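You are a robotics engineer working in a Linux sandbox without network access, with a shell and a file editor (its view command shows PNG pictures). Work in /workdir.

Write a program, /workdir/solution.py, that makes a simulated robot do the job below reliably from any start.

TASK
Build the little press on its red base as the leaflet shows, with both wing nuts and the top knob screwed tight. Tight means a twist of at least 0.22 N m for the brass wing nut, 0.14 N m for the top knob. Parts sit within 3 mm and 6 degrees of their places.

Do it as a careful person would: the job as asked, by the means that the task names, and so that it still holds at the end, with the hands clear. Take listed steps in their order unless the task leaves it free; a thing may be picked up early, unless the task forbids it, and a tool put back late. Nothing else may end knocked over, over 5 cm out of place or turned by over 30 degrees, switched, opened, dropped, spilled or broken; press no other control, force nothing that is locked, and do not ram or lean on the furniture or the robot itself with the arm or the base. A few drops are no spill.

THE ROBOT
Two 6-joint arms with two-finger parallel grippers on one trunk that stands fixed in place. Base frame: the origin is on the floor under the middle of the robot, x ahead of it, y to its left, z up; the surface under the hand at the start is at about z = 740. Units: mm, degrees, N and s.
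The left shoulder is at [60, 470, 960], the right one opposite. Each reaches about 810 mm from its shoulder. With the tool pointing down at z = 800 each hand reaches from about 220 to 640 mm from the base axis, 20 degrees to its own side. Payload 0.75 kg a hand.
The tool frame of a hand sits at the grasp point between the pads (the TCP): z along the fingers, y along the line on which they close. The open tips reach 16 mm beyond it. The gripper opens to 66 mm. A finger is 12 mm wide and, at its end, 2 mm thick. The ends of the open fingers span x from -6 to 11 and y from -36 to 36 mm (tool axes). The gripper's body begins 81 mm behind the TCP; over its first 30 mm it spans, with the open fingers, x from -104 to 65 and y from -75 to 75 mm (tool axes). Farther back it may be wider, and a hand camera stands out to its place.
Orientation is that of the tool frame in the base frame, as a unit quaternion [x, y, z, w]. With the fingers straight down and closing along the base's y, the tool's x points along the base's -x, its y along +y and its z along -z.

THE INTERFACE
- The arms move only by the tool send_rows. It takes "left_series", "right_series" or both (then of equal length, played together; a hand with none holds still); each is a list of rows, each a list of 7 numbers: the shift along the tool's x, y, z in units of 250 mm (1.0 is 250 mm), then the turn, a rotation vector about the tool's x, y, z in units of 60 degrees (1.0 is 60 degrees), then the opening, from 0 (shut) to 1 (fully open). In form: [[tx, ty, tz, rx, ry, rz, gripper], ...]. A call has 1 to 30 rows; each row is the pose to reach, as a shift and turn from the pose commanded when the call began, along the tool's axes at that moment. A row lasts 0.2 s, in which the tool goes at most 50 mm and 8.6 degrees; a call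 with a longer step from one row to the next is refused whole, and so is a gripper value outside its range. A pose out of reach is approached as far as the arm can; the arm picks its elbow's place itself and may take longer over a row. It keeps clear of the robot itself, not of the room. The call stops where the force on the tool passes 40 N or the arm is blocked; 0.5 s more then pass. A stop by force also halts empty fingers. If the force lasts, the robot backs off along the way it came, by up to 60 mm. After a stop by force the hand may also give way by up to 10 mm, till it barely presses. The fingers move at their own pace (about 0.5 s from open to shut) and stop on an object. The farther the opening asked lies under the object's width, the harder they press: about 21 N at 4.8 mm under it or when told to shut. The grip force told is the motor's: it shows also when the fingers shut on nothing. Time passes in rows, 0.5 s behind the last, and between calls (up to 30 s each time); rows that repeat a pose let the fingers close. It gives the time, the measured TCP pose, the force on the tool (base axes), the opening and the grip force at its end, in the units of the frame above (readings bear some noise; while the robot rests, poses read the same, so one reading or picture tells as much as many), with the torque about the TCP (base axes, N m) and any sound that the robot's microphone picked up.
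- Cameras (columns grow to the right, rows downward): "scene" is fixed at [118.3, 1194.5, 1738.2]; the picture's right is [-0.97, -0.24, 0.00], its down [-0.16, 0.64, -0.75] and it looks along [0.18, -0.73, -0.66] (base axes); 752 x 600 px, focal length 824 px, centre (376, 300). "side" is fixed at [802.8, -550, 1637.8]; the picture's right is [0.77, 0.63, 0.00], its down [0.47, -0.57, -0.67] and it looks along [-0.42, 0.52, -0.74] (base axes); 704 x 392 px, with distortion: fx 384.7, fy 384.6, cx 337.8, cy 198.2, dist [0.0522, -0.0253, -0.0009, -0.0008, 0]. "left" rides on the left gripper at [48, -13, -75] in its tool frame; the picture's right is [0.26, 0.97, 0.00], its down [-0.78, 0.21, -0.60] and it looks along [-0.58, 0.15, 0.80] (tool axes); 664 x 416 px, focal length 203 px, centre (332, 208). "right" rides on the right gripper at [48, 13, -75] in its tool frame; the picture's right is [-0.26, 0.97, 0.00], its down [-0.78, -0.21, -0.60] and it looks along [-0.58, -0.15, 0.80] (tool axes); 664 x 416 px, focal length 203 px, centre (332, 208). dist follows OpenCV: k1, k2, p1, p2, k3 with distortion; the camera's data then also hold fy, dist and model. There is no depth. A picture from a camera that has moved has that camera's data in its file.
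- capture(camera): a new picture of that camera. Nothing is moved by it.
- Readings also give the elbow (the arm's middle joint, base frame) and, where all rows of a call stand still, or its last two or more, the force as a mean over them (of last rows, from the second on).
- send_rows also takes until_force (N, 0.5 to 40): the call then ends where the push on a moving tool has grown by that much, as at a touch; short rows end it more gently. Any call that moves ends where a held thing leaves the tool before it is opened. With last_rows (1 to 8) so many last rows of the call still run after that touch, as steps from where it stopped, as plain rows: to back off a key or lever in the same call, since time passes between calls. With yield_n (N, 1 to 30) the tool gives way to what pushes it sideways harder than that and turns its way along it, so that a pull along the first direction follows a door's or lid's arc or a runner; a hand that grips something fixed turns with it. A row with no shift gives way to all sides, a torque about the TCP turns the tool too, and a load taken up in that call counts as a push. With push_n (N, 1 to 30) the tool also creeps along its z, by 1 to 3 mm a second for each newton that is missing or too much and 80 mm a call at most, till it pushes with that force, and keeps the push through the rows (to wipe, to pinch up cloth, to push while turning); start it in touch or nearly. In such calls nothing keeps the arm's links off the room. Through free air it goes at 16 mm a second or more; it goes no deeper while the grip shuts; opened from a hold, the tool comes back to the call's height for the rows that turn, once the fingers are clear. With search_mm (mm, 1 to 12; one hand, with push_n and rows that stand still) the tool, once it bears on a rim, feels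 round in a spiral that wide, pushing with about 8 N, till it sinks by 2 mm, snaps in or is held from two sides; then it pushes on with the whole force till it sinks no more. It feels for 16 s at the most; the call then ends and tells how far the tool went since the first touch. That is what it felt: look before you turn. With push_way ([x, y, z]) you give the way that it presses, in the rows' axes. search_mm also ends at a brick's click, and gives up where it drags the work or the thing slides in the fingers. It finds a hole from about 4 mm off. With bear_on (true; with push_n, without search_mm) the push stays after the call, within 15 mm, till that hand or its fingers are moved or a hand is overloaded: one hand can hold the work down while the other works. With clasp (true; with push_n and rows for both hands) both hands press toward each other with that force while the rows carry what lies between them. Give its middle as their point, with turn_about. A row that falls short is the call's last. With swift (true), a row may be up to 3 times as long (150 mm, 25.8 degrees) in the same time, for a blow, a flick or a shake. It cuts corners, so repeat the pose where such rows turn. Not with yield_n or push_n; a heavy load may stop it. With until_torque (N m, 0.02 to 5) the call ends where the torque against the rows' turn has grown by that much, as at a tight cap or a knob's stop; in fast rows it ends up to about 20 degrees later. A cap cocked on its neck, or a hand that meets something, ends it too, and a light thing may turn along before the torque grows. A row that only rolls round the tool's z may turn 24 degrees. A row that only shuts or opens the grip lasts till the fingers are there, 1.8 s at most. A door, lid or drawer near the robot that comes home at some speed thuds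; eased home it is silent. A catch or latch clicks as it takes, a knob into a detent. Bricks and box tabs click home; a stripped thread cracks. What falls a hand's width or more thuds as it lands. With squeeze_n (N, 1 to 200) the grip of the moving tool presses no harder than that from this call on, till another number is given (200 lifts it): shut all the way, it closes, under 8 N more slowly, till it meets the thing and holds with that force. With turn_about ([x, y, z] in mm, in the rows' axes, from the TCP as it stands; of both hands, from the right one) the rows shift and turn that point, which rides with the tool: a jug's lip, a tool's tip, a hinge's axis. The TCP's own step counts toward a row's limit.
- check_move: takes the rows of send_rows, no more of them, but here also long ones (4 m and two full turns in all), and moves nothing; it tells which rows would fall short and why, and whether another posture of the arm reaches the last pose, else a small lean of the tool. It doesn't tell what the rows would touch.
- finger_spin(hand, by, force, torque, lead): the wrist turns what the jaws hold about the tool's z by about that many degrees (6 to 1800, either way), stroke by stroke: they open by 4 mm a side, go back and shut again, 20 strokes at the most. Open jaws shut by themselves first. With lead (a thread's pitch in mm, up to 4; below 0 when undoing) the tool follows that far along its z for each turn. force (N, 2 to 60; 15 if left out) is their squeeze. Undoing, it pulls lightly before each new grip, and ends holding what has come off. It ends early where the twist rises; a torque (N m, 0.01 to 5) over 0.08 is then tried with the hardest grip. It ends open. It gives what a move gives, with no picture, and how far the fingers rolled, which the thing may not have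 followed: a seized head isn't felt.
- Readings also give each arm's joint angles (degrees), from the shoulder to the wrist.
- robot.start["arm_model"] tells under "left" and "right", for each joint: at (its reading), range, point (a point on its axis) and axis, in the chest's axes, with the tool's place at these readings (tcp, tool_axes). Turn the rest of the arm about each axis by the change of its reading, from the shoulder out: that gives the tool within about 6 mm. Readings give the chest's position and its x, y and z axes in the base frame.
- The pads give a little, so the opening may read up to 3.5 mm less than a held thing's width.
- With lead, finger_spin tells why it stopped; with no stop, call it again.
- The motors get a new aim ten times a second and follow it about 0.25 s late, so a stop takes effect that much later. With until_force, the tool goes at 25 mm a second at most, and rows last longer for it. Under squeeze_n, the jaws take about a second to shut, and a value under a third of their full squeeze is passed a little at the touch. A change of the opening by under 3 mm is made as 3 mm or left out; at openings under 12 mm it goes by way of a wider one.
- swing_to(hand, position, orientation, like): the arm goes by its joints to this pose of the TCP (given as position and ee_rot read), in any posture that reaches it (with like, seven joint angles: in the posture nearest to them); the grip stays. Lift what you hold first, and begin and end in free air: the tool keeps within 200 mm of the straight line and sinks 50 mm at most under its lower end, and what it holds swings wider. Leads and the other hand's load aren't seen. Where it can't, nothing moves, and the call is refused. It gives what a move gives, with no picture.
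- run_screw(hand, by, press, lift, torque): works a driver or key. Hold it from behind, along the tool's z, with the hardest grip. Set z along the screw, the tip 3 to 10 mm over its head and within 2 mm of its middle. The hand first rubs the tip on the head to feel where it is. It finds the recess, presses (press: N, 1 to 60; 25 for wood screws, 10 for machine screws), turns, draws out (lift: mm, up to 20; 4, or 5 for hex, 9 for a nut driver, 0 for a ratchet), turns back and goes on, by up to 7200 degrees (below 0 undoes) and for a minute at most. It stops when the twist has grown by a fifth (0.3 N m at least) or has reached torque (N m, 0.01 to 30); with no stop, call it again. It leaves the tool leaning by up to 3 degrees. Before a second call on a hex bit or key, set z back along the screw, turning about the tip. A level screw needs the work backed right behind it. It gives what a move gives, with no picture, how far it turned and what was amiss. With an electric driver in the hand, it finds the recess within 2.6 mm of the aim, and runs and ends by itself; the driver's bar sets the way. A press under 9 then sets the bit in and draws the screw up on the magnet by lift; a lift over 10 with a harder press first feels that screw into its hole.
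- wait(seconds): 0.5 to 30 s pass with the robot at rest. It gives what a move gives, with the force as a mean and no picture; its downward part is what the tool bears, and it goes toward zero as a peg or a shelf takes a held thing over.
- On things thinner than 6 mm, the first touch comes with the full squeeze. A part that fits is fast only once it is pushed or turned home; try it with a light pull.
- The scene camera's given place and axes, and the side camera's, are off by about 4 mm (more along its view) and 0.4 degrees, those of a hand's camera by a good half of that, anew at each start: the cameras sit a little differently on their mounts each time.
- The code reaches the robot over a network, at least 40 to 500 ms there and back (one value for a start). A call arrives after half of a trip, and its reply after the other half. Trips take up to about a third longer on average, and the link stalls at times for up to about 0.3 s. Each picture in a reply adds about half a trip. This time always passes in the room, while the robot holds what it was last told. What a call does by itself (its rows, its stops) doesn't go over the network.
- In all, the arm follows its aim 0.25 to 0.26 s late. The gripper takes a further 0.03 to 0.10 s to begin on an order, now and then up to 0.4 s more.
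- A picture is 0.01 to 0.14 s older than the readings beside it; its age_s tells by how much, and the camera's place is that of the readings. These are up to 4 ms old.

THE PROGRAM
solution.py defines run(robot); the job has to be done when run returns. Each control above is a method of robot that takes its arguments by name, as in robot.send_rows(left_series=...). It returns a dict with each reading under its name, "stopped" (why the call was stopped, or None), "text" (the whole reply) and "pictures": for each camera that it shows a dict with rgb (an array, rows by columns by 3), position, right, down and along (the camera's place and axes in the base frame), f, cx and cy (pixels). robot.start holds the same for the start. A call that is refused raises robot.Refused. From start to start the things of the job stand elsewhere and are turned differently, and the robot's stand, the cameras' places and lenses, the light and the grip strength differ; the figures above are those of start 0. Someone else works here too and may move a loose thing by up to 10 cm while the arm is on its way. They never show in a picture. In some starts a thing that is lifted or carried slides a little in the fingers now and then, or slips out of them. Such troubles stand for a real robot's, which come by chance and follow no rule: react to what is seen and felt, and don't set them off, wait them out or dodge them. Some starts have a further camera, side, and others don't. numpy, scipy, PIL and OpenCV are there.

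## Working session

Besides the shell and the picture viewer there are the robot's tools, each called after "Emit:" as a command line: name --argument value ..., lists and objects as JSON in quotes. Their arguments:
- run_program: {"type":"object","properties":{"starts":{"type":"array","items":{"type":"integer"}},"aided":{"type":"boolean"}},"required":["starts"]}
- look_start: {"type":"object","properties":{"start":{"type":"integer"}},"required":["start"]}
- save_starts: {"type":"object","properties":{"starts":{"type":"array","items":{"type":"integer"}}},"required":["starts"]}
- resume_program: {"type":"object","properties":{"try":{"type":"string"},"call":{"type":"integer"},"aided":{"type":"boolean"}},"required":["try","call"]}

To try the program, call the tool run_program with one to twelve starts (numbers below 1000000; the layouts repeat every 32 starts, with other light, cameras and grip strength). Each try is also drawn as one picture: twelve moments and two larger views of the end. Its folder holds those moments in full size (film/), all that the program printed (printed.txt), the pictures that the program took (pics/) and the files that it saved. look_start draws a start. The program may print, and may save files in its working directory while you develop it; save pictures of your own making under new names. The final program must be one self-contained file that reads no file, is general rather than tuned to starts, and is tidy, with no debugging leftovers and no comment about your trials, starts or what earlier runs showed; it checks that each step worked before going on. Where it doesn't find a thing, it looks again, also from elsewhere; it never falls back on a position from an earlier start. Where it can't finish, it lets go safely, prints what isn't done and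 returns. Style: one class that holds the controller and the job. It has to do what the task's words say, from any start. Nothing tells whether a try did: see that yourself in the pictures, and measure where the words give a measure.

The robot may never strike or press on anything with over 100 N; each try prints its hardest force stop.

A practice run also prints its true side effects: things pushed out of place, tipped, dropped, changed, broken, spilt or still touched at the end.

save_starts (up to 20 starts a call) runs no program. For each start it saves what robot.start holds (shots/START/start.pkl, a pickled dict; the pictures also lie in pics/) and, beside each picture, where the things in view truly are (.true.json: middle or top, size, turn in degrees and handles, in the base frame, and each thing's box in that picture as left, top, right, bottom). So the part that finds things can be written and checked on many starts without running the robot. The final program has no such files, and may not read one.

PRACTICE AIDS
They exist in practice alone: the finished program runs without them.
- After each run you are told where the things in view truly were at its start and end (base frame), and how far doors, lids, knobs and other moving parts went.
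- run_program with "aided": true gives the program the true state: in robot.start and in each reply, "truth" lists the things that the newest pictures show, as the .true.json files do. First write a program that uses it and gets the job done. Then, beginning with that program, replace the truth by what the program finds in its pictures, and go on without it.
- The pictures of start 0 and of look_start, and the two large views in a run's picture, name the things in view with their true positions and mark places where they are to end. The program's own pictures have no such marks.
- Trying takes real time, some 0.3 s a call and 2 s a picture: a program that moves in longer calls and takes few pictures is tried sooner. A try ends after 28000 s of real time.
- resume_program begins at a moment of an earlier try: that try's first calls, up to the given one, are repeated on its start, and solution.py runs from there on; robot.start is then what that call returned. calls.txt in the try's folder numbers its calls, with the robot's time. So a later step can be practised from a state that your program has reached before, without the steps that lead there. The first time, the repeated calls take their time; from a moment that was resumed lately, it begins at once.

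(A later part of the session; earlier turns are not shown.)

```bash
cd /workdir/dev; cat src/65_hands.py
```

```text
    def bodies(self, *without):
        """The shapes and poses of all that stands on the table."""
        fixed = [(SHAPES[name], pose) for name, pose in (('base', self.base), ('leaflet', self.leaflet))
                 if pose is not None]
        away = (*without, *(arm.held for arm in self.arms))
        return fixed + [(part.kind.shape, part.pose) for part in self.parts if all(part is not it for it in away)]

    def forget(self, part):
        self.mistakes.append((part.kind, apply(part.pose, part.kind.middle)[:2]))
        self.parts = [other for other in self.parts if other is not part]

    def travel(self, arm, tool):
        """Takes the tool to a pose through free air, with the other arm out of the way."""
        for other in self.arms:
            if other is not arm:
                self.park(other)
        self.go_round(arm, joints_for(arm, tool))

    def park(self, arm):
        if not arm.parked:
            self.go_round(arm, PARKED * arm.mirror)
            arm.parked = True

    @staticmethod
    def outline(arm):
        """Points on the fingers and on what they hold."""
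        points = finger_points(max(arm.gap, arm.opening * FULL_GAP))
        return np.vstack([points, apply(arm.grip, arm.held.kind.points)]) if arm.held else points

    def go_round(self, arm, joints):
        path = room_in_joints(joints) > -8 and find_path(arm, joints, self.outline(arm), height_map(self.bodies()))
        if not path:
            raise RuntimeError('there is no free way')
        arm.parked = False
        self.drive(arm, path, hold=1)

    def slide(self, arm, *goals):
        """Takes the tool through poses along straight lines."""
        path = [arm.joints]
        for goal in goals:
            path += list(straight(arm, tool_pose(arm, path[-1]), goal))
        self.drive(arm, path[1:])

    def stand_off(self, arm, tool, away):
        """A tool pose drawn back along its axis, or upward where there is more room that way."""
        ways = [away * np.array(way) for way in (-tool[:3, Z], (0, 0, 1), -tool[:3, Z] / 2)]
        tools = np.array([shift(*way) @ tool for way in ways])
        joints = joints_for(arm, tools)
        clear = arm_clearance(arm, np.nan_to_num(joints), self.outline(arm), height_map(self.bodies()))
        return tools[(np.minimum(clear, 6) + np.minimum(room_in_joints(joints) + 5, 0) * 5 - (0, 0.5, 3)).argmax()]

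    def back_off(self, arm, away):
        self.slide(arm, self.stand_off(arm, tool_pose(arm), away))

    @staticmethod
    def nudged(arm, ways, twist, point):
        """The motors' aims that shift a point of the tool by each of the ways, and turn it about the upright.

        The sideways part is left to the wrist, whose joints have the least play.
        """
        aim = forward(arm.aim)
        wrist, lever = apply(aim, -HAND[:3, 3]), aim[:3, :3] @ (point + HAND[:3, 3])
        poses = []
        for way in np.reshape(ways, (-1, 3)):
            spin = (np.radians(twist) * lever + (-way[1], way[0], 0)) / lever[2]
            rise = shift(z=way[2] - np.cross(spin, lever)[2])
            poses.append(rise @ from_twist(np.r_[wrist, np.degrees(spin)]) @ shift(*-wrist) @ aim)
        aims = backward(np.array(poses))
        if np.isnan(aims).any():
            raise RuntimeError('it is out of reach')
        return aims

    def nudge(self, arm, ways, twist=0.0, point=FINGERTIP):
        if self.send(arm, self.nudged(arm, ways, twist, point)):
            raise RuntimeError('the arm was stopped on its way')

    @staticmethod
    def miss(arm, goal, point):
        tool = tool_pose(arm)
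        return apply(goal, point) - apply(tool, point), to_twist(goal @ inverse(tool))[3:]

    @staticmethod
    def upward_force(arm):
        return arm.reply[arm.side + '_contact_force'][2]

    def bears(self, arm):
        return self.upward_force(arm) > arm.free_force + 4

    def step_down(self, arm, goal, point, depth):
        """One step down, steered toward goal. Returns how far the tool sank."""
        way, spin = self.miss(arm, goal, point)
        self.nudge(arm, (*np.clip(0.7 * way[:2], -2, 2), -depth), 0.6 * spin[2], point)
        sunk = self.miss(arm, goal, point)[0][2] - way[2]
        if depth > 1 and sunk > 0.7 * depth:
            arm.free_force = np.clip((arm.free_force + self.upward_force(arm)) / 2, 2, 8)
        return sunk

    def settle(self, arm, goal, within, below, point=FINGERTIP):
        """Brings the tool to a pose from above, till a point of it is within so much sideways and in height."""
        touches = 0
        for step in range(14):
            way, spin = self.miss(arm, goal, point)
            aside, loose = np.hypot(*way[:2]), 1 + step / 10 + 0.5 * (touches > 0)
            if (aside < within * loose and abs(spin[2]) < (within + 0.3) * loose
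                    and -below - 2.5 * (touches > 0) < way[2] < below * loose):
                return
            if touches > 1 or not -14 < way[2] < below * loose or aside > 7 or np.linalg.norm(spin) > 3:
                self.slide(arm, *[shift(z=up) @ goal for up in ((16, 7) if way[2] > -14 else (7,))])
                touches = 0
            else:
                depth = max(-0.6 * way[2], 0)
                stuck = self.step_down(arm, goal, point, depth) < 0.5 * depth
                touches = touches + 1 if stuck and self.bears(arm) else 0
        raise RuntimeError('the hand does not come to rest in its place')

    def lower(self, arm, goal, point, slack=0.0, deepest=6):
        """Steers the tool down till it bears on something. Returns how high over goal it stays."""
        while (height := -self.miss(arm, goal, point)[0][2]) > -deepest and slack < (3 if self.bears(arm) else 13):
            slack = max(slack + 2.5 - self.step_down(arm, goal, point, 2.5), 0)
        return height

    def raise_to(self, arm, goal, point):
        for _ in range(15):
            if self.miss(arm, goal, point)[0][2] < 0.5:
                return
            self.step_down(arm, goal, point, -2.5)

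    def wiggle(self, arm, radius, point):
        angles = np.arange(1, 17) * np.pi / 4
        radii = radius * np.minimum(1, np.linspace(0.4, 1.4, 16))
        ways = np.c_[radii * np.cos(angles), radii * np.sin(angles), 0 * angles]
        self.nudge(arm, np.vstack([ways, np.zeros(3)]), 0, point)

    # -------------------------------------------------------------- looking

    def look(self, arm):
        picture = self.robot.capture(camera=arm.side)['pictures'][arm.side]
        arm.joints = backward(inverse(arm.shoulder) @ given_pose(picture) @ inverse(arm.given_mount))
        view = make_view(picture, tool_pose(arm) @ arm.mount)
        hide_fingers(view, arm.mount, arm.gap)
        return view

    def fixed_view(self, camera):
        picture = self.robot.capture(camera=camera)['pictures'][camera]
        return make_view(picture, given_pose(picture))

    def fixed_views(self):
        """Pictures of the cameras in the room, each set right by the base once that is known."""
        views = [self.fixed_view(camera) for camera in self.cameras]
        return views if self.base is None else self.set_right(views)

    def set_right(self, views):
        sound = []
        for view in views:
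            fit = fit_base(view, self.base, spread(10, 10, 4, .3, .3, .3), 25, self.bodies()[2:])
            if fit.quality > 0.25 and fit.weight > 80:
                view.pose = self.base @ inverse(fit.pose) @ view.pose
                sound.append(view)
        return sound

    def survey(self, round_number):
        """Pictures of the whole table, from other places in each round."""
        views = []
        for arm in self.arms:
            self.set_opening(arm, FULL_GAP)
            for joints in SURVEY + ELSEWHERE[round_number % len(ELSEWHERE)]:
                with suppress(RuntimeError):
                    self.travel(arm, tool_pose(arm, joints * arm.mirror))
                    views.append(self.look(arm))
            self.park(arm)
        return views + self.fixed_views()

    def take_stock(self):
        """Finds the loose parts: those that are still where they were, and the others anew."""
        for round_number in range(len(ELSEWHERE)):
            views = self.survey(round_number)
            if round_number == 0:
                self.leaflet = next(pose for pose in (find_leaflet(views, self.base), self.leaflet) if pose is not None)
                self.parts = [part for part in self.parts if part.seat is not None or self.is_there(part, views)]
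            for name in 2 * ('wheel', 'hoop', 'beam', 'stave', 'nut', 'knob', 'plate'):
                while self.missing(KINDS[name]) and self.find_another(KINDS[name], views):
                    pass
            if not any(map(self.missing, KINDS.values())):
                return

    def is_there(self, part, views):
        others = self.bodies(part)
        fits = [fit_part(view, part.kind, part.pose, spread(1, 1, 1, .5, .5, 1), others)
                for view in nearest_views(views, part.kind, spot_of(part.kind, part.pose), others)]
        return bool(fits) and np.mean([fit.quality for fit in fits]) > 0.35

    def missing(self, kind):
        return len(kind.seats) - sum(part.kind is kind for part in self.parts)

    def find_another(self, kind, views):
        """Adds the likeliest part of this kind that the pictures show on the table. Returns whether there is one."""
        best, most = None, 0.0
        for place, score in islice(likely_places(views, kind.name, self.bodies()), 4):
            score *= 0.6 ** sum(other is kind and np.linalg.norm(at - place) < 20 for other, at in self.mistakes)
            if 0.7 * score > most:
                pose, quality = identify(views, kind, place, self.bodies())
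                middles = [(apply(part.pose, part.kind.middle) - apply(pose, kind.middle))[:2] for part in self.parts]
                if quality > 0.28 and quality * score > most and all(np.linalg.norm(way) > 12 for way in middles):
                    best, most = pose, quality * score
        if most:
            self.parts.append(SimpleNamespace(kind=kind, pose=best, seat=None, done=False, turned=0.0))
        return most > 0

    def measure(self, view, part, guesses, slides, doubt):
        """Fits a part to a picture, from its present pose and from the likeliest of the guesses."""
        others = self.bodies(part)
        fit = fit_part(view, part.kind, part.pose, doubt, others)
        for guess in search_shape([view], part.kind.shape, guesses, slides, others)[:2]:
            if np.abs(to_twist(inverse(fit.pose) @ guess)).max() > 2:
                other = fit_part(view, part.kind, guess, 4 * doubt, others)
                swing = tilt_of(inverse(part.pose) @ other.pose)
                if other.sound and other.quality > fit.quality + 0.03 + swing / 120:
                    fit = other
        if fit.sound:
            part.pose = fit.pose
        return fit

    def measure_lying(self, arm, part, reach):
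        """Measures a part that has been lying about, in whichever way it may have come to lie."""
        view, kind = self.look(arm), part.kind
        fit = self.measure(view, part, [part.pose], level_slides(reach, 1.5), spread(2, 2, 1, 1, 1, 4))
        other, = fit_resting([view], kind, spot_of(kind, part.pose), reach, self.bodies(part))
        if other.sound and other.quality > fit.quality + 0.03:
            part.pose = other.pose
        elif not fit.sound:
            self.forget(part)
            raise RuntimeError('it is not where it was')

    def measure_held(self, arm, view, *grips):
        """Measures how a part sits in the fingers, in which it may have slid or swung."""
        part, tool = arm.held, tool_pose(arm)
        part.pose = tool @ arm.grip
        swings = np.r_[turn(Y, np.arange(-24, 25, 8)), turn(X, np.array([-18, -12, -6, 6, 12, 18]))]
        guesses = [*shift(*PAD) @ swings @ shift(*-PAD) @ arm.grip, *grips]
        lever = np.kron(np.eye(2), part.pose[:3, :3]) @ carry_over(inverse(arm.grip) @ shift(*PAD))
        doubt = lever @ spread(1.5, .15, 1.5, .7, 1.5, .2 + arm.plan.width / 50) @ lever.T
        self.measure(view, part, tool @ np.array(guesses), level_slides(6, 1) @ tool[:3, [X, Z, Y]].T, doubt)
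        arm.grip = inverse(tool) @ part.pose

    def base_error(self, view, others):
        """The move that takes the base from where it is to where this picture has it."""
        fit = fit_shape(view, SHAPES['base'], self.base, spread(.7, .7, .7, .15, .15, .15), others, (3, 2, 2))
        return fit.pose @ inverse(self.base) if fit.quality > 0.3 else np.eye(4)

    def sight_seat(self, view, part, place, rise=0):
        """Whether a picture shows a part at its place in the press; it is then taken to be there."""
        error = self.base_error(view, self.bodies()[2:])
        fit = fit_seated(view, part.kind, error @ place, rise, self.bodies(part))
        off = to_twist(inverse(error @ place) @ fit.pose)
        if fit.sound and np.linalg.norm(off[:2]) < 2.5 and tilt_of(fit.pose) < 5:
            part.pose = place @ shift(z=off[2] * (rise > 0)) @ turn(Z, yaw_of(inverse(place) @ fit.pose) * part.kind.round)
            return True
        return False

    def check_seat(self, arm, part, place, rise=0):
        """Makes sure that a part is at its place, looking from elsewhere if need be, or finds how it lies instead."""
        views = [self.look(arm)]
        others = self.look_round(self.arms, apply(place, part.kind.middle), (80, 110), 8)
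        while not self.sight_seat(views[-1], part, place, rise):
            if len(views) == 3 or (more := next(others, None)) is None:
                guesses = [shift(z=up) @ place for up in (0, 6, 12)]
                if not any([self.measure(view, part, guesses, level_slides(8, 1), spread(2, 2, 3, 3, 3, 4)).sound
                            for view in views]):
                    self.forget(part)
                raise RuntimeError('it does not sit right')
            views.append(more[1])

    # -------------------------------------------------------------- taking and setting down

    @staticmethod
    def grasp_pose(plan):
        """The tool pose for a grasp on a part as it lies, with the fingertips clear of the table."""
        part, level = plan.part, levelled(plan.part.kind, plan.part.pose) @ plan.grasp
        tool = shift(*apply(part.pose @ plan.grasp, PAD) - apply(level, PAD)) @ level
        lowest = apply(tool, finger_points(plan.width + part.kind.spare))[:, 2].min()
        return shift(z=max(TABLE_Z + 1.5 - lowest, 0)) @ tool

    def pick_up(self, plan):
        """Takes a part in the planned grasp. Returns False if it lies otherwise than the plan assumed."""
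        arm, part, planned = plan.arm, plan.part, self.grasp_pose(plan)
        self.set_opening(arm, FULL_GAP)
        self.travel(arm, self.stand_off(arm, planned, 95 if part.kind.name == 'beam' else 60))
        self.measure_lying(arm, part, 20)
        change = to_twist(inverse(planned) @ self.grasp_pose(plan))
        if np.linalg.norm(change[:3]) > 9 or np.linalg.norm(change[3:]) > 12:
            return False
        self.set_opening(arm, plan.width + part.kind.spare)
        self.slide(arm, self.stand_off(arm, self.grasp_pose(plan), 25))
        self.measure(self.look(arm), part, [part.pose], level_slides(6, 1), spread(2, 2, .7, .7, .7, 4))
        goal = self.grasp_pose(plan)
        self.settle(arm, goal, 1.0, 2.0)
        if tilt_of(part.pose) > 45 and apply(goal, FINGERTIP)[2] < TABLE_Z + 8:
            self.lower(arm, goal, FINGERTIP)
            self.relax(arm)
        self.set_gap(arm, 0, hold=2)
        if not plan.width - 5 < arm.gap < plan.width + 3 or arm.gap < plan.width / 2:
            self.set_gap(arm, plan.width + part.kind.spare)
            raise RuntimeError('the grip missed')
        untouched = inverse(tool_pose(arm)) @ part.pose
        off = to_twist(shift(*-PAD) @ untouched @ plan.grasp @ shift(*PAD))
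        arm.held, arm.plan = part, plan
        arm.grip = shift(*PAD) @ from_twist(off * (1, 0, 1, 1, 1, 0)) @ shift(*-PAD) @ inverse(plan.grasp)
        self.slide(arm, shift(z=18) @ tool_pose(arm))
        self.measure_held(arm, self.look(arm), untouched)
        return True

    @staticmethod
    def tool_for(arm, target):
        """The tool pose that puts the held part at target; a round part may stay turned as it is."""
        spin = yaw_of(arm.plan.grasp @ arm.grip) if arm.held.kind.round else 0
        return target @ turn(Z, spin) @ inverse(arm.grip)

    def let_go(self, arm, spare):
        part = arm.held
        part.pose = tool_pose(arm) @ arm.grip
        self.relax(arm)
        arm.held, arm.free_force = None, 3.5
        self.set_gap(arm, arm.plan.width + spare, hold=1)
        self.back_off(arm, 85 if part.kind.name == 'beam' else 45)

    def set_down(self, arm, target):
        """Sets the held part down on the table; one that is to tip into its rest is not pressed on it."""
        self.travel(arm, shift(z=25) @ self.tool_for(arm, target))
        self.measure_held(arm, self.look(arm))
        goal = self.tool_for(arm, target)
        self.slide(arm, shift(z=6) @ goal)
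        tipping = nearest_rest(arm.held.kind, target)[2, :3] @ target[2, :3] < 0.98
        self.lower(arm, goal, arm.grip[:3, 3], deepest=-1 if tipping else 6)
        self.let_go(arm, arm.held.kind.spare)

    def put_aside(self, arm):
        """Sets the held part down on a free spot, as upright as the grip allows, or where it came from."""
        kind, layers = arm.held.kind, height_map(self.bodies())
        puts = np.vstack([[levelled(kind, arm.plan.origin)], free_places(kind, kind.stands, layers, self.base)[0]])
        costs = station_costs(arm, puts @ inverse(arm.grip), arm.plan.width + kind.spare, 15, layers, 8)
        for best in (costs + tilt_of(puts) / 10).argsort()[:4]:
            with suppress(RuntimeError):
                if arm.held:
                    self.set_down(arm, puts[best])
        if arm.held:
            self.lower(arm, shift(z=TABLE_Z - arm.held.pose[2, 3]) @ tool_pose(arm), FINGERTIP)
            self.let_go(arm, kind.spare)

    def relay(self, plan):
        """Sets the held part down on the table, to be taken again in another grasp."""
        self.set_down(plan.arm, plan.target)
        plan.part.pose = plan.rest
        self.measure_lying(plan.arm, plan.part, 20)

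    # -------------------------------------------------------------- fitting parts into the press

    def sight_place(self, arm, target):
        """Looks at the held part and at the base. Returns the tool pose that puts the part at target."""
        view = self.look(arm)
        self.measure_held(arm, view)
        error = self.base_error(view, self.bodies()[2:] + [(arm.held.kind.shape, arm.held.pose)])
        return self.tool_for(arm, error @ target)

    def bring_in(self, plan):
        """Lowers the held part into its place, aiming a little to another side in each further attempt."""
        arm, kind = plan.arm, plan.part.kind
        self.travel(arm, shift(z=kind.entry + 25) @ self.tool_for(arm, plan.target))
        for attempt in range(7):
            pivot = shift(z=kind.foot[2] or 400) @ turn(Z, 137.5 * attempt)
            target = plan.target @ pivot @ turn(X, np.degrees(1.4 * (attempt > 1) / pivot[2, 3])) @ inverse(pivot)
            goal = self.sight_place(arm, target)
            self.slide(arm, *[shift(z=kind.entry + up) @ goal for up in (20, 11)])
            goal = self.sight_place(arm, target)
            point = apply(arm.grip, kind.foot)
            self.settle(arm, shift(z=kind.entry + 6) @ goal, 0.7, 4, point)
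            left = self.lower(arm, goal, point)
            for radius in (2, 3.5):
                if left > 2.5:
                    self.wiggle(arm, radius, point)
                    left = self.lower(arm, goal, point, 2)
            if left < 2.5 and (not kind.pitch or self.catch_thread(arm, point)):
                if kind.name == 'hoop':
                    self.raise_to(arm, goal, point)
                return
            self.slide(arm, shift(z=kind.entry + 12 - max(left, 0)) @ tool_pose(arm))
        raise RuntimeError('it does not go in')

    def catch_thread(self, arm, point):
        """Gives the held part its first turn on the stud, and tries with a light pull whether it holds."""
        tool = tool_pose(arm)
        axis = apply(tool, point)
        turns = turn(Z, -np.linspace(0, FIRST_TURN, 10)[1:])
        path = joints_for(arm, shift(*axis - (0, 0, 2)) @ turns @ shift(*-axis) @ tool)
        self.drive(arm, path[np.logical_and.accumulate(room_in_joints(path) > -7)], free=False)
        height = apply(tool_pose(arm), point)[2]
        for _ in range(12):
            self.nudge(arm, (0, 0, 3), 0, point)
            if self.upward_force(arm) < -10:
                return True
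            if apply(tool_pose(arm), point)[2] > height + 4:
                break
        return False

    def fit_in(self, plan):
        arm, part, kind = plan.arm, plan.part, plan.part.kind
        self.bring_in(plan)
        self.let_go(arm, kind.spare if kind.pitch else min(kind.spare, 16))
        place = plan.target if kind.pitch else shift(z=-kind.drop) @ plan.target
        part.pose = place
        self.check_seat(arm, part, place)
        part.seat, part.done = plan.seat, not kind.pitch
        self.shunned[kind.name][:] = 0
```

```bash
cd /workdir/dev; cat src/30_vision.py; cat devrun.py
```

```text
# ------------------------------------------------------------------ measuring in pictures

def given_pose(picture):
    return from_axes(picture['position'], [picture[axis] for axis in ('right', 'down', 'along')])


def make_view(picture, pose):
    """A picture freed of distortion and colour cast, taken by a camera at pose."""
    rgb, focal = picture['rgb'], picture['f']
    centre = np.array([picture['cx'], picture['cy']]) - 0.5
    if picture.get('dist') is not None:
        lens, plain = (np.array([[focal, 0, centre[0]], [0, fy, centre[1]], [0, 0, 1]])
                       for fy in (picture.get('fy', focal), focal))
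        rgb = cv2.undistort(rgb, lens, np.array(picture['dist']), None, plain)
    view = SimpleNamespace(rgb=rgb, focal=focal, centre=centre, size=np.array(rgb.shape[1::-1]), pose=pose,
                           hidden=np.zeros(rgb.shape[:2], np.uint8))
    x, y = np.mgrid[260:640:8, -600:600:8].reshape(2, -1)
    pixels, seen = pixels_of(view, apply(inverse(pose), np.c_[x, y, np.full(x.shape, TABLE_Z)]))
    colours = pick_pixels(rgb, pixels[seen]).astype(float)
    colours = colours[(colours.min(1) > 55) & (colours.min(1) > 0.6 * colours.max(1))]
    white = np.median(colours, 0) if len(colours) > 10 else np.array([150, 148, 132])
    view.white = white
    add_tones(view)
    return view


def add_tones(view):
    """Brightness and two colour contrasts for each pixel, and their slopes in thousandths."""
    view.tones = (view.rgb / view.white).astype(np.float32) @ OPPONENT.T
    smooth = cv2.GaussianBlur(view.tones, (0, 0), 1.0)
    view.slopes = [cv2.Sobel(smooth, -1, 1 - k, k, scale=125).astype(np.int16) for k in (0, 1)]


def project(view, points):
    return points[..., :2] / np.maximum(points[..., 2:], 1) * view.focal + view.centre


def pick_pixels(image, pixels):
    column, row = np.moveaxis(np.clip(pixels.round(), 0, np.array(image.shape[1::-1]) - 1).astype(int), -1, 0)
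    return image[row, column]


def pixels_of(view, points):
    """Where points of the camera's frame lie in the picture, and which of them do so clear of the fingers."""
    pixels = project(view, points)
    inside = (points[..., 2] > 15) & ((pixels >= 2) & (pixels < view.size - 3)).all(-1)
    return pixels, inside & (pick_pixels(view.hidden, pixels) == 0)


def hide_fingers(view, mount, gap):
    for corners, _ in finger_pieces(gap):
        outline = project(view, apply(inverse(mount), corners)).round().astype(np.int32)
        cv2.fillConvexPoly(view.hidden, cv2.convexHull(outline), 1)
    view.hidden = cv2.dilate(view.hidden, np.ones((5, 5), np.uint8))


def cast_rays(shape, eye, rays):
    """How far each ray runs till it meets the shape, and the face that it meets."""
    height = (shape.planes[:, :3] @ eye + shape.planes[:, 3]).astype(np.float32)[:, None]
    depth, face = np.full(len(rays), np.inf), np.zeros(len(rays), int)
    for start in range(0, len(rays), 500):
        some = slice(start, start + 500)
        slope = shape.planes[:, :3] @ rays[some].T.astype(np.float32)
        slope[slope == 0] = 1e-9
        crossing = -height / slope
        entering = np.where(slope < 0, crossing, -np.inf)
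        enter = np.maximum.reduceat(entering, shape.first)
        leave = np.minimum.reduceat(np.where(slope > 0, crossing, np.inf), shape.first)
        enter[(enter > leave) | (enter < 0)] = np.inf
        depth[some] = enter.min(0)
        face[some] = np.where(shape.owner[:, None] == enter.argmin(0), entering, -np.inf).argmax(0)
    return depth, face


def trace(view, bodies, pixels):
    """What the pixels would show of bodies, a list of (shape, pose seen from the camera)."""
    count = len(pixels)
    rays = np.c_[(pixels - view.centre) / view.focal, np.ones(count)]
    hit = SimpleNamespace(depth=np.full(count, 1e6), paint=np.full(count, GROUND), normal=np.zeros((count, 3)),
                          body=np.full(count, -1), piece=np.full(count, -1))
    for number, (shape, pose) in enumerate(bodies):
        corners = project(view, apply(pose, shape.corners))
        near = np.flatnonzero(((pixels >= corners.min(0)) & (pixels <= corners.max(0))).all(1))
        depth, face = cast_rays(shape, inverse(pose)[:3, 3], rays[near] @ pose[:3, :3])
        front = depth < hit.depth[near]
        near, face = near[front], face[front]
        hit.depth[near], hit.paint[near], hit.body[near] = depth[front], shape.paint[face], number
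        hit.normal[near], hit.piece[near] = shape.planes[face, :3] @ pose[:3, :3].T, shape.owner[face]
    return hit


def expected_edges(view, shape, pose, others, most=1200):
    """The edge points of a shape that should show, with their directions and changes of colour."""
    facing = (shape.planes[:, :3] @ inverse(pose)[:3, 3] + shape.planes[:, 3] > 0)[shape.faces].sum(1)
    index = np.flatnonzero((facing == 1) | ((facing == 2) & shape.sharp))
    index = index[pixels_of(view, apply(pose, shape.points[index]))[1]]
    index = index[np.linspace(0, len(index) - 1, min(most, len(index))).astype(int)]
    points = apply(pose, shape.points[index])
    pixels, depth = project(view, points), points[:, 2]
    along = project(view, points + 0.1 * shape.along[index] @ pose[:3, :3].T) - pixels
    length = np.linalg.norm(along, axis=1) + 1e-12
    across = along[:, ::-1] * (1, -1) / length[:, None]
    hit = trace(view, [(shape, pose), *others], np.vstack([pixels - across / 2, pixels + across / 2]))
    far, paint, body, piece = (np.reshape(a, (2, -1)) for a in (hit.depth, hit.paint, hit.body, hit.piece))
    normal = hit.normal.reshape(2, -1, 3)
    slack, stretch = 1 + 2.5 * depth / view.focal, length * 10 * depth / view.focal
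    keep = ((body == 0) & (piece == shape.piece[index])).any(0) & (far.min(0) > depth - slack) & (stretch > 0.3)
    keep &= (paint[0] != paint[1]) | ((normal[0] * normal[1]).sum(1) < 0.85) | (np.ptp(far, axis=0) > slack + 2)
    fine = np.where((paint == HOLE).any(0), ramp(depth / view.focal, 1.3, 0.6), 1)
    keep &= (paint != SHADE).any(0) & (fine > 0)
    change = (PAINTS[paint[1]] - PAINTS[paint[0]]) @ OPPONENT.T
    change[(paint == STEEL).any(0) & (paint != HOLE).all(0)] = 0
    change /= np.linalg.norm(change, axis=1)[:, None] + 1e-9
    weight = np.where(paint[0] != paint[1], 1, 0.4) * np.minimum(1, stretch) * fine
    return SimpleNamespace(points=points[keep], pixels=pixels[keep], across=across[keep],
                           change=change[keep], weight=weight[keep])


def edge_strength(edges, slopes):
    """How well colour slopes (per edge point, in the last but one axis) match what is expected."""
    expected = np.einsum('...ij,ij->...i', slopes, edges.change.astype(np.float32))
    return np.where(edges.change.any(1), expected, np.sqrt(np.einsum('...j,...j', slopes, slopes)))


def find_edges(view, edges, reach):
    """How far across each expected edge the real one lies, in pixels, and how plain it is."""
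    steps = np.arange(-reach - 1, reach + 1.01, 0.5)
    line = edges.pixels + edges.across * steps[:, None, None]
    beside = edges.across[:, ::-1] * (-1, 1)
    tones = sum(cv2.remap(view.tones, (line + k * beside).astype(np.float32), None, cv2.INTER_CUBIC,
                          borderMode=cv2.BORDER_REPLICATE) for k in (-1, 0, 1)) / 3
    strength = edge_strength(edges, tones[2:] - tones[:-2])
    before, here, after, steps = strength[:-2], strength[1:-1], strength[2:], steps[2:-2]
    peak = (here >= after) & (here > before) & (here > 0.015) & (pick_pixels(view.hidden, line[2:-2]) == 0)
    merit = peak * np.sqrt(np.abs(here)) * np.exp(-0.5 * (steps[:, None] / (0.7 * reach)) ** 2)
    best = merit.argmax(0), np.arange(merit.shape[1])
    before, here, after = before[best], here[best], after[best]
    fine = 0.25 * np.clip((before - after) / np.minimum(before - 2 * here + after, -1e-9), -1, 1)
    return steps[best[0]] + fine, peak[best] * here ** 2 / (here ** 2 + 0.06 ** 2)


def edge_slopes(view, edges, pose):
    """By how many pixels each edge moves across itself per twist of the shape in its own frame."""
    points, depth = edges.points, edges.points[:, 2:]
    pull = np.c_[edges.across, -(edges.across * points[:, :2]).sum(1, keepdims=True) / depth] * view.focal / depth
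    return np.c_[pull @ pose[:3, :3], np.radians(np.cross(points - pose[:3, 3], pull)) @ pose[:3, :3]]


def seen_from(view, bodies):
    from_base = inverse(view.pose)
    return [(shape, from_base @ pose) for shape, pose in bodies]


def slide_merits(view, edges, slides):
    """How well the edges lie on the picture's after each of the slides, which are along the base's axes."""
    merits, slides = [], (slides @ view.pose[:3, :3]).astype(np.float32)
    points, across = edges.points.astype(np.float32), edges.across.astype(np.float32) / 1000
    for start in range(0, len(slides), 500):
        pixels = project(view, points + slides[start:start + 500, None]).astype(np.float32)
        slopes = sum(cv2.remap(image, pixels, None, cv2.INTER_NEAREST) * part[:, None]
                     for image, part in zip(view.slopes, across.T))
        shown = cv2.remap(view.hidden, pixels, None, cv2.INTER_NEAREST) == 0
        merits.append(np.tanh(edge_strength(edges, slopes) / 0.08) * shown @ edges.weight)
    return np.concatenate(merits)


def level_slides(reach, step):
    steps = np.linspace(-reach, reach, 2 * round(reach / step) + 1)
    return np.stack(np.meshgrid(steps, steps, 0), -1).reshape(-1, 3)


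def search_shape(views, shape, guesses, slides, others=(), most=160):
    """The guesses, each moved by the slide that suits the pictures best, the likeliest first."""
    others, found = [seen_from(view, others) for view in views], []
    for guess in guesses:
        merits, weight = np.zeros(len(slides)), 5.0
        for view, bodies in zip(views, others):
            edges = expected_edges(view, shape, inverse(view.pose) @ guess, bodies, most)
            if len(edges.weight):
                merits += slide_merits(view, edges, slides)
                weight += edges.weight.sum()
        found.append((merits.max() / weight, shift(*slides[merits.argmax()]) @ guess))
    return [pose for _, pose in sorted(found, key=lambda entry: -entry[0])]


def fit_shape(view, shape, guess, doubt, others=(), reaches=(5, 3, 2, 2)):
    """Fits a shape to a picture, from a guess with covariance doubt (for twists in the shape's frame)."""
    fit = SimpleNamespace(pose=guess, quality=0.0, weight=0.0, knowledge=np.zeros((6, 6)))
    others = seen_from(view, others)
    guess = pose = inverse(view.pose) @ guess
    prior = inverse(doubt)
    for reach in reaches:
        edges = expected_edges(view, shape, pose, others)
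        if len(edges.weight) < 8:
            return fit
        offsets, plainness = find_edges(view, edges, reach)
        slopes, home, step = edge_slopes(view, edges, pose), to_twist(inverse(pose) @ guess), np.zeros(6)
        for _ in range(6):
            weight = edges.weight * plainness / (1 + ((offsets - slopes @ step) / (0.3 * reach)) ** 2) ** 2
            knowledge = slopes.T @ (slopes * weight[:, None])
            step = np.linalg.solve(knowledge + prior, slopes.T @ (weight * offsets) + prior @ home)
        pose = pose @ from_twist(step)
    agreement = plainness * np.exp(-0.5 * ((offsets - slopes @ step) / 0.7) ** 2)
    fit.pose, fit.knowledge, fit.weight = view.pose @ pose, knowledge, edges.weight.sum()
    fit.quality = agreement @ edges.weight / fit.weight
    return fit


def fit_mount(picture, mount, gap):
    """Where the hand camera truly sits on the tool, from the look of the fingers."""
    view = make_view(picture, given_pose(picture))
    view.pose = mount
    fingers = make_shape(finger_pieces(gap), 1.5)
    edges = expected_edges(view, fingers, inverse(mount), (), 500)
    edges.weight = edges.weight * edges.change.any(1)
    slides = np.mgrid[-6:6.1:0.6, -6:6.1:0.6, -10:10.1:1].reshape(3, -1).T @ mount[:3, :3].T
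    merits = slide_merits(view, edges, slides)
    lever = carry_over(mount)
    fit = fit_shape(view, fingers, shift(*slides[merits.argmax()]), lever @ spread(2, 2, 2, .2, .2, .2) @ lever.T,
                    reaches=(6, 4, 3, 2, 2))
    return inverse(fit.pose) @ mount


import os
os.environ['OMP_NUM_THREADS']='1'; os.environ['OPENBLAS_NUM_THREADS']='1'
from dbg import *
import copy, traceback, sys, resource
cv2.setNumThreads(1)
class Proxy:
    def __init__(s,robot): s.r=robot; s.n=0; s.start=robot.start; s.Refused=robot.Refused; s.truth=robot.start.get('truth'); s.last=robot.start; s.t=0; s.calls=[]; s.log=print
    def __getattr__(s,name):
        f=getattr(s.r,name)
        def call(**kw):
            r=f(**kw); s.n+=1
            if r.get('truth'): s.truth=r['truth']
            if 'time_s' in r: s.t=r['time_s']
            if name!='capture': s.last=r
            s.calls.append((s.n,name,kw,{k:v for k,v in r.items() if k not in('pictures','text') and (k!='truth' or not s.calls or v!=s.seen)})); s.seen=r.get('truth')
            if r.get('stopped'): s.log('STOPPED',r['stopped'][:110])
            odd=[l for l in r.get('text','').split('\n') if l and not l.startswith(('time_s','left','right','chest','stopped','truth','stops so far'))]
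            if odd and name!='capture': s.log('TEXT',str(odd)[:200])
            return r
        return call
def short(T): return '[%.1f %.1f %.1f y%.0f t%.0f]'%(*T[:3,3],yaw_of(T),tilt_of(T))
def traced(name,show=lambda s,*a,**k:''):
    def method(s,*a,**k):
        s.say('>',name,show(s,*a,**k)); s.depth+=1
        try: r=getattr(PressBuilder,name)(s,*a,**k)
        except RuntimeError as e: s.say('!!',name,e); raise
        finally: s.depth-=1
        if isinstance(r,(bool,float,np.floating)): s.say('<',name,r if isinstance(r,bool) else round(float(r),2))
        return r
    return method
class Dev(PressBuilder):
    skip=(); limit=1e9
    def __init__(s,robot,resume=None,**options):
        p=Proxy(robot); s.robot=p; s.depth=0; s.trace=None; p.log=s.say; os.makedirs('views',exist_ok=True); os.makedirs('ck',exist_ok=True)
        if resume:
            st=pickle.load(open(f'/workdir/runs/{resume}.pkl','rb')); p.n=st.pop('n'); s.__dict__.update(st); s.depth=0
            for part in s.parts: part.kind=KINDS[part.kind]
            for a in s.arms: a.plan=None
        else: super().__init__(p)
        s.resumed=bool(resume); s.__dict__.update(options)
    def say(s,*a):
        with open('log.txt','a') as f: print('%d %.0fs'%(s.robot.n,s.robot.t),' '*s.depth,*a,file=f)
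    def checkpoint(s):
        if any(a.held for a in s.arms): return
        kinds=[p.kind for p in s.parts]; plans=[a.plan for a in s.arms]; replies=[a.reply for a in s.arms]
        for p in s.parts: p.kind=p.kind.name
        for a in s.arms: a.plan=None; a.reply={k:v for k,v in a.reply.items() if k not in('pictures','truth')}
        st={k:v for k,v in s.__dict__.items() if k not in('robot','trace')}; st['n']=s.robot.n
        pickle.dump(st,open(f'ck/{s.robot.n}.pkl','wb'))
        for p,k in zip(s.parts,kinds): p.kind=k
        for a,p,r in zip(s.arms,plans,replies): a.plan=p; a.reply=r
    def keep(s,view):
        arm=view.arm
        if not hasattr(view,'png'): view.png=cv2.imencode('.png',view.rgb)[1],cv2.imencode('.png',view.hidden)[1]
        d=dict(rgb=view.png[0],hidden=view.png[1],focal=view.focal,centre=view.centre,size=view.size,pose=view.pose,white=view.white,fits=view.fits,
               bodies=[('base',s.base)]*(s.base is not None)+[(p.kind.name,p.pose) for p in s.parts],truth=view.truth,leaflet=s.leaflet,side=None)
        if arm: d.update(side=arm.side,gap=arm.gap,mount=arm.mount,joints=arm.joints,tool=tool_pose(arm),held=arm.held and arm.held.kind.name,grip=arm.grip)
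        pickle.dump(d,open('views/%04d.pkl'%view.n,'wb'))
    def look(s,arm):
        v=super().look(arm); v.n=s.robot.n; v.arm=arm; v.fits=[]; v.truth=s.robot.truth; s.keep(v); return v
    def fixed_view(s,camera):
        v=super().fixed_view(camera); v.n=s.robot.n; v.arm=None; v.fits=[]; v.truth=s.robot.truth; s.keep(v); return v
    def set_right(s,views):
        out=super().set_right(views)
        for v in out: s.keep(v)
        if len(out)<len(views): s.say('fixed views dropped',len(views)-len(out))
        return out
    def survey(s,k):
        views=super().survey(k); s.say('SURVEY',k,[v.n for v in views]); return views
    def tell(s,name,pose):
        c=[t for t in s.robot.truth or [] if NAMES.get(t['name'])==name]
        if not c: return ''
        t=min(c,key=lambda t:np.linalg.norm(true_pose(t)[:3,3]-pose[:3,3]))
        return 'true %s y%d t%d z%s'%(np.array(t['centre']).astype(int),t['yaw'],t['tilt'],np.array(t['foot_top_z']).astype(int))
    def take_stock(s):
        t0=time.process_time(); before=list(s.parts); traced('take_stock')(s)
        s.say('stock cpu %.0f'%(time.process_time()-t0),len(s.parts),'parts; leaflet',short(s.leaflet))
        for p in s.parts:
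            if all(p is not o for o in before): s.say('   new',p.kind.name,short(p.pose),s.tell(p.kind.name,p.pose))
    def measure(s,view,part,*a):
        before=part.pose; f=super().measure(view,part,*a)
        view.fits.append((part.kind.name,before,f.pose,f.quality)); s.keep(view)
        s.say('fit',part.kind.name,'q%.2f w%d'%(f.quality,f.weight),short(f.pose),'moved',to_twist(inverse(before)@f.pose).round(1),s.tell(part.kind.name,f.pose))
        return f
    def measure_lying(s,arm,part,reach):
        super().measure_lying(arm,part,reach); s.say('lies',short(part.pose))
    def measure_held(s,arm,*a):
        super().measure_held(arm,*a); s.say('in hand',to_twist(shift(*-PAD)@arm.grip@arm.plan.grasp@shift(*PAD)).round(1))
    def sight_base(s,arm,view):
        before=view.pose; n=len(arm.sightings); f=super().sight_base(arm,view)
        view.fits.append(('base',s.base,f.pose,f.quality)); s.keep(view)
        s.say('base',arm.side,'q%.2f w%d'%(f.quality,f.weight),'pred',to_twist(inverse(s.base)@f.pose).round(1),len(arm.sightings)>n)
        return f
    def base_error(s,view,others):
        e=super().base_error(view,others); view.fits.append(('base',s.base,e@s.base,0)); s.keep(view); s.say('base error',to_twist(inverse(s.base)@e@s.base).round(1)); return e
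    def sight_seat(s,view,part,place,rise=0):
        r=super().sight_seat(view,part,place,rise); f=fit_seated(view,part.kind,view.fits[-1][2]@inverse(s.base)@place,rise,s.bodies(part))
        view.fits.append((part.kind.name,place,f.pose,f.quality)); s.keep(view)
        s.say('seat',part.kind.name,r,'q%.2f w%d'%(f.quality,f.weight),to_twist(inverse(place)@f.pose).round(1),s.tell(part.kind.name,place)); return r
    def settle(s,arm,goal,within,below,point=FINGERTIP):
        s.trace=(goal,point,[])
        try: super().settle(arm,goal,within,below,point)
        finally: t=s.trace; s.trace=None; s.say('settle',' '.join(t[2]),s.miss(arm,goal,point)[1].round(1),'elbow %d'%arm.joints[2])
    def raise_to(s,arm,goal,point):
        s.trace=(goal,point,[])
        try: return super().raise_to(arm,goal,point)
        finally: t=s.trace; s.trace=None; s.say('raise',' '.join(t[2]))
    def lower(s,arm,goal,point,*a,**k):
        s.trace=(goal,point,[])
        try: return super().lower(arm,goal,point,*a,**k)
        finally: t=s.trace; s.trace=None; s.say('lower',' '.join(t[2]),s.miss(arm,goal,point)[1].round(1))
    def slide(s,arm,*a,**k):
        super().slide(arm,*a,**k)
        if s.trace: s.trace[2].append('S(%.1f %.1f %.1f)'%(*-s.miss(arm,*s.trace[:2])[0],))
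    def nudge(s,arm,*a,**k):
        super().nudge(arm,*a,**k)
        if s.trace: s.trace[2].append('(%.1f %.1f %.1f|%.0f)'%(*-s.miss(arm,*s.trace[:2])[0],arm.reply[arm.side+'_contact_force'][2]))
    def wiggle(s,arm,*a,**k):
        z=tool_pose(arm)[2,3]; super().wiggle(arm,*a,**k); s.say('wiggle sank %.1f'%(z-tool_pose(arm)[2,3]))
    def set_gap(s,arm,gap,**kw):
        super().set_gap(arm,gap,**kw); s.say('gap',round(gap,1),'->',arm.gap,'force',arm.reply[arm.side+'_grasp_force'])
    def turn_wrist(s,arm,roll,*a,**k):
        r=super().turn_wrist(arm,roll,*a,**k)
        s.say('roll %.1f -> %.1f twist %.2f gap %.1f'%(roll,arm.joints[5],s.twist(arm),arm.gap),'F',np.round(arm.reply[arm.side+'_contact_force']).astype(int),'off',(-s.miss(arm,s.goal,ON_AXIS)[0]).round(1),s.tell(s.screwing.kind.name,s.screwing.pose)[5:]); return r
    def take_over(s,*a):
        s.goal=super().take_over(*a); return s.goal
    def driver_pose(s,part,*a):
        s.screwing=part; r=super().driver_pose(part,*a); s.say('driver',r[1].side,'lean',r[0]); return r
    def undone(s): return [k for k in super().undone() if k.name not in s.skip]
    def get_bearings(s):
        if s.resumed: return
        super().get_bearings(); s.say('BASE',s.base[:2,3].round(1))
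        for a in s.arms: s.say(a.side,'errors',a.errors.round(1))
    def advance(s,kind):
        if s.robot.t>s.limit: raise TimeoutError
        s.checkpoint(); s.t0=time.process_time(); s.say('ADVANCE',kind.name); super().advance(kind)
    pick_up=traced('pick_up',lambda s,p:'%s %s cost %.1f seat %s lean %d %d w%.0f %s -> %s cpu %.0f'%(p.part.kind.name,p.arm.side,p.cost,p.seat,180-tilt_of(p.part.pose@p.grasp),180-tilt_of(p.target@p.grasp),p.width,short(p.part.pose),short(p.target),time.process_time()-s.t0))
    for _n in 'relay fit_in catch_thread screw_down tighten withdraw put_aside'.split(): locals()[_n]=traced(_n)
    def finish(s):
        s.say('END undone',[k.name for k in s.undone()])
        pickle.dump(s.robot.calls,open('calls.pkl','wb')); s.say('cpu %.0f s, %d MB'%(time.process_time(),resource.getrusage(0).ru_maxrss/1024))
def guarded(d,f=lambda d:d.run()):
    try: f(d)
    except Exception: traceback.print_exc(file=sys.stdout)
    d.finish()
def start_number(): return int(os.getcwd().split('start')[-1])
```

```bash
cd /workdir; ls runs | tail -32 | tr '\n' ' '; cat dev/lg.sh dev/ed.py dev/fin.py; cd dev; python fin.py 024 | cut -c1-260
```

```text
022_start1 022_start10 022_start11 022_start2 022_start4 022_start5 022_start6 022_start7 022_start8 022_start9 023_start0 023_start12 023_start13 023_start14 023_start15 023_start16 023_start17 023_start18 023_start19 023_start3 024_start0 024_start12 024_start14 024_start15 024_start16 024_start17 024_start18 024_start2 024_start3 024_start7 mock_start14 mock_start3 #!/bin/bash
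# lg.sh run from to [regex]
f=/workdir/runs/$1/log.txt; [ -f $f ] || f=/workdir/runs/$1/printed.txt
awk -v a=$2 -v b=$3 '{n=$1+0; if (n>0) c=n; if (c>=a && c<=b) print}' $f | grep -v "stops so far" | grep -E "${4:-.}" | sed 's/  */ /g' | cut -c1-${W:-210}
def edit(p,*pairs):
    p='/workdir/dev/'+p; s=open(p).read()
    for a,b in pairs:
        if isinstance(a,tuple):
            assert s.count(a[0])==1,(p,a,s.count(a[0]))
            i=s.index(a[0]); j=s.index(a[1],i+1) if a[1] else len(s); s=s[:i]+b+s[j:]
        else:
            assert s.count(a)==1,(p,a,s.count(a)); s=s.replace(a,b)
    open(p,'w').write(s)
from dbg import *
import sys
for d in sorted(glob.glob(f'/workdir/runs/{sys.argv[1]}_*')):
    calls=pickle.load(open(d+'/calls.pkl','rb')); seen={}
    pl=[t for c in calls for t in c[3].get('truth') or [] if t['name']=='drain plate' and t['foot_top_z'][0]==754]
    if not pl: continue
    B=np.round(np.array(pl[0]['centre'][:2])/10)*10
    for n,name,kw,r in calls:
        for t in r.get('truth') or []:
            if t['name']=='stave panel' and np.hypot(*(t['centre'][:2]-B))<55 and t['centre'][2]<798:
                k=round(np.degrees(np.arctan2(*(t['centre'][:2]-B)[::-1]))/72)%5; s=seen.setdefault(k,[])
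                if not s or s[-1][1]!=t['tilt']: s.append((n,t['tilt']))
    print(d[-7:],' | '.join(' '.join('%d:t%d'%x for x in s[-4:]) for s in seen.values()))
_start0 100:t1 103:t2 104:t1 105:t0 | 131:t1 138:t0 | 168:t1 172:t0 263:t1 266:t0 | 266:t0 269:t1 270:t2 271:t0 | 232:t0
start12 
start14 325:t2 327:t1 330:t2 331:t0 | 328:t1 330:t3 331:t0 333:t1 | 201:t0 202:t1 206:t0 333:t2 | 235:t2 239:t0 | 292:t0
start15 298:t1 299:t0 342:t1 344:t0 | 150:t1 152:t0 297:t1 298:t0 | 303:t0 336:t1 342:t2 344:t1 | 301:t1 305:t0 307:t1 336:t0 | 263:t1 267:t0 293:t1 294:t0
start16 293:t0 294:t2 296:t1 307:t0 | 294:t1 295:t2 296:t1 297:t0 | 167:t0 291:t1 307:t0 | 196:t1 200:t0 | 222:t1 228:t0 294:t1 297:t0
start17 1513:t2 1565:t3 1567:t2 1571:t3 | 1406:t2 1436:t3 1437:t2 1571:t3 | 1284:t3 1287:t2 1571:t1 1573:t2 | 1563:t3 1565:t2 1567:t3 1573:t2 | 1517:t1 1518:t2 1540:t1 1544:t2
start18 102:t0 105:t1 106:t0 | 135:t1 139:t0 | 167:t0 287:t1 289:t0 | 197:t0 201:t1 202:t0 291:t2 | 250:t1 256:t0 291:t2
_start2 488:t1 489:t2 490:t1 491:t0 | 488:t1 489:t2 496:t1 498:t0 | 488:t1 489:t2 490:t1 498:t0 | 314:t0 494:t1 497:t0 | 445:t179 448:t180 494:t179 495:t180
_start3 156:t1 160:t0 445:t2 447:t0 | 209:t0 445:t1 447:t0 480:t1 | 244:t1 245:t0 445:t2 447:t0 | 295:t0 | 445:t179 446:t180 481:t179 485:t180
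_start7 
```

```bash
cd /workdir; for r in runs/024_*; do echo $r $(grep -c . $r/log.txt) $(grep -n "driver" $r/log.txt | awk '{print $(NF-2), $NF}' | tr '\n' ' '); done; cat dev/t17.py; cat dev/t59.py
```

```text
runs/024_start0 580 right 0.0 left 0.0 left 0.0
runs/024_start12 293
runs/024_start14 248
runs/024_start15 620 right 0.0 right 0.0 right 0.0
runs/024_start16 268
runs/024_start17 810
runs/024_start18 566 left 0.0 right 0.0 right 14.0 right 14.0
runs/024_start2 656 left 0.0 right 0.0 right 14.0 right 14.0
runs/024_start3 665 left 6.0 right 0.0 right 8.0
runs/024_start7 596 left 0.0 right 0.0 left 14.0 left 14.0 left 14.0
import os
os.environ['OMP_NUM_THREADS']='1'; os.environ['OPENBLAS_NUM_THREADS']='1'
from dbg import *
import sys
cv2.setNumThreads(1)
B=pickle.load(open('/workdir/dev/bases.pkl','rb')); L=pickle.load(open('/workdir/dev/leaflets.pkl','rb'))
def world(i):
    d=PressBuilder.__new__(PressBuilder)
    def arm(side,s):
        sh=shift(60,470*s,960); m=np.array([s,1,1,s,1,s]); return SimpleNamespace(side=side,shoulder=sh,stand=sh,offsets=np.zeros(6),held=None,gap=66.,opening=1.,mirror=m,joints=PARKED*m)
    d.arms=[arm('left',1),arm('right',-1)]; d.base=shift(*B[i][:2,3],TABLE_Z); d.leaflet=L[i] if i!=14 else d.base@shift(260)
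    d.parts=[SimpleNamespace(kind=KINDS[NAMES[t['name']]],pose=true_pose(t),seat=None,done=False) for t in truth(i) if NAMES.get(t['name']) in KINDS]
    for p in d.parts: p.pose=spot_of(p.kind,p.pose)@nearest_rest(p.kind,p.pose)
    d.shunned={name:np.zeros((2,len(k.grasps))) for name,k in KINDS.items()}; d.fine=[]
    return d
def play(d,stop=None):
    out=[]
    for _ in range(30):
        if not d.undone(): break
        kind=d.undone()[0]
        if kind.name==stop: break
        if not d.loose(kind): out.append(kind.name+' unseen'); d.parts+=[SimpleNamespace(kind=kind,pose=d.base@kind.seats[k],seat=k,done=True) for k in d.open_seats(kind)]; continue
        try: p=d.plan_ahead(kind) or d.plan_fitting(kind)
        except RuntimeError as e: out.append('%s FAIL %s'%(kind.name,[q.pose[:2,3].round() for q in d.loose(kind)])); break
        lean=lambda T:round(180-tilt_of(T@p.grasp)); n=p.part.kind.name
        out.append('%s%s%s %s %.1f(%d,%d)'%(n,'' if p.seat is not None else '~','*' if p.width>50 or (n in('beam','nut') and p.width<16) else '',p.arm.side[0],p.cost,lean(p.part.pose),lean(p.target)))
        p.part.pose=p.rest
        if p.seat is not None:
            p.part.pose=shift(z=-kind.drop)@p.rest; p.part.seat=p.seat; p.part.done=True
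            if kind.pitch:
                try: r=d.driver_pose(p.part,p.part.pose[:3,3]+(0,0,15),56 if n=='nut' else 40); out[-1]+='D%s%d'%(r[1].side[0],r[0])
                except RuntimeError: out[-1]+='DFAIL'
    return out
if __name__=='__main__':
    for i in map(int,sys.argv[1:]):
        d=world(i); t0=time.time(); out=play(d); print(i,d.base[:2,3],'%.0fs'%(time.time()-t0),'; '.join(out),flush=True)
from dbg import *
def dist(shape,points): return np.maximum.reduceat(points@shape.planes[:,:3].T+shape.planes[:,3],shape.first,-1).min(-1)
F=make_shape(finger_pieces(0)[:2],2).points
def fp(gap): f=F+(0,gap/2,0); return np.vstack([f,f*(1,-1,1)])
for name,k in KINDS.items():
    print(name,len(k.grasps)); seen={}
    for g,w in zip(k.grasps,k.widths):
        ds=[dist(k.shape,apply(g,fp(gap))).min() for gap in (w+2,min(w+k.spare/2,66),min(w+k.spare,66))]
        dc=[dist(k.shape,apply(g,finger_points(gap))).min() for gap in (w+2,min(w+k.spare/2,66),min(w+k.spare,66))]
        if min(ds)<0.3: seen.setdefault((w,round(180-tilt_of(g))),[]).append((np.round(min(ds),1),np.round(min(dc),1)))
    for key,v in sorted(seen.items()): print('  ',key,len(v),sorted(set((float(a),float(b)) for a,b in v)))
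```

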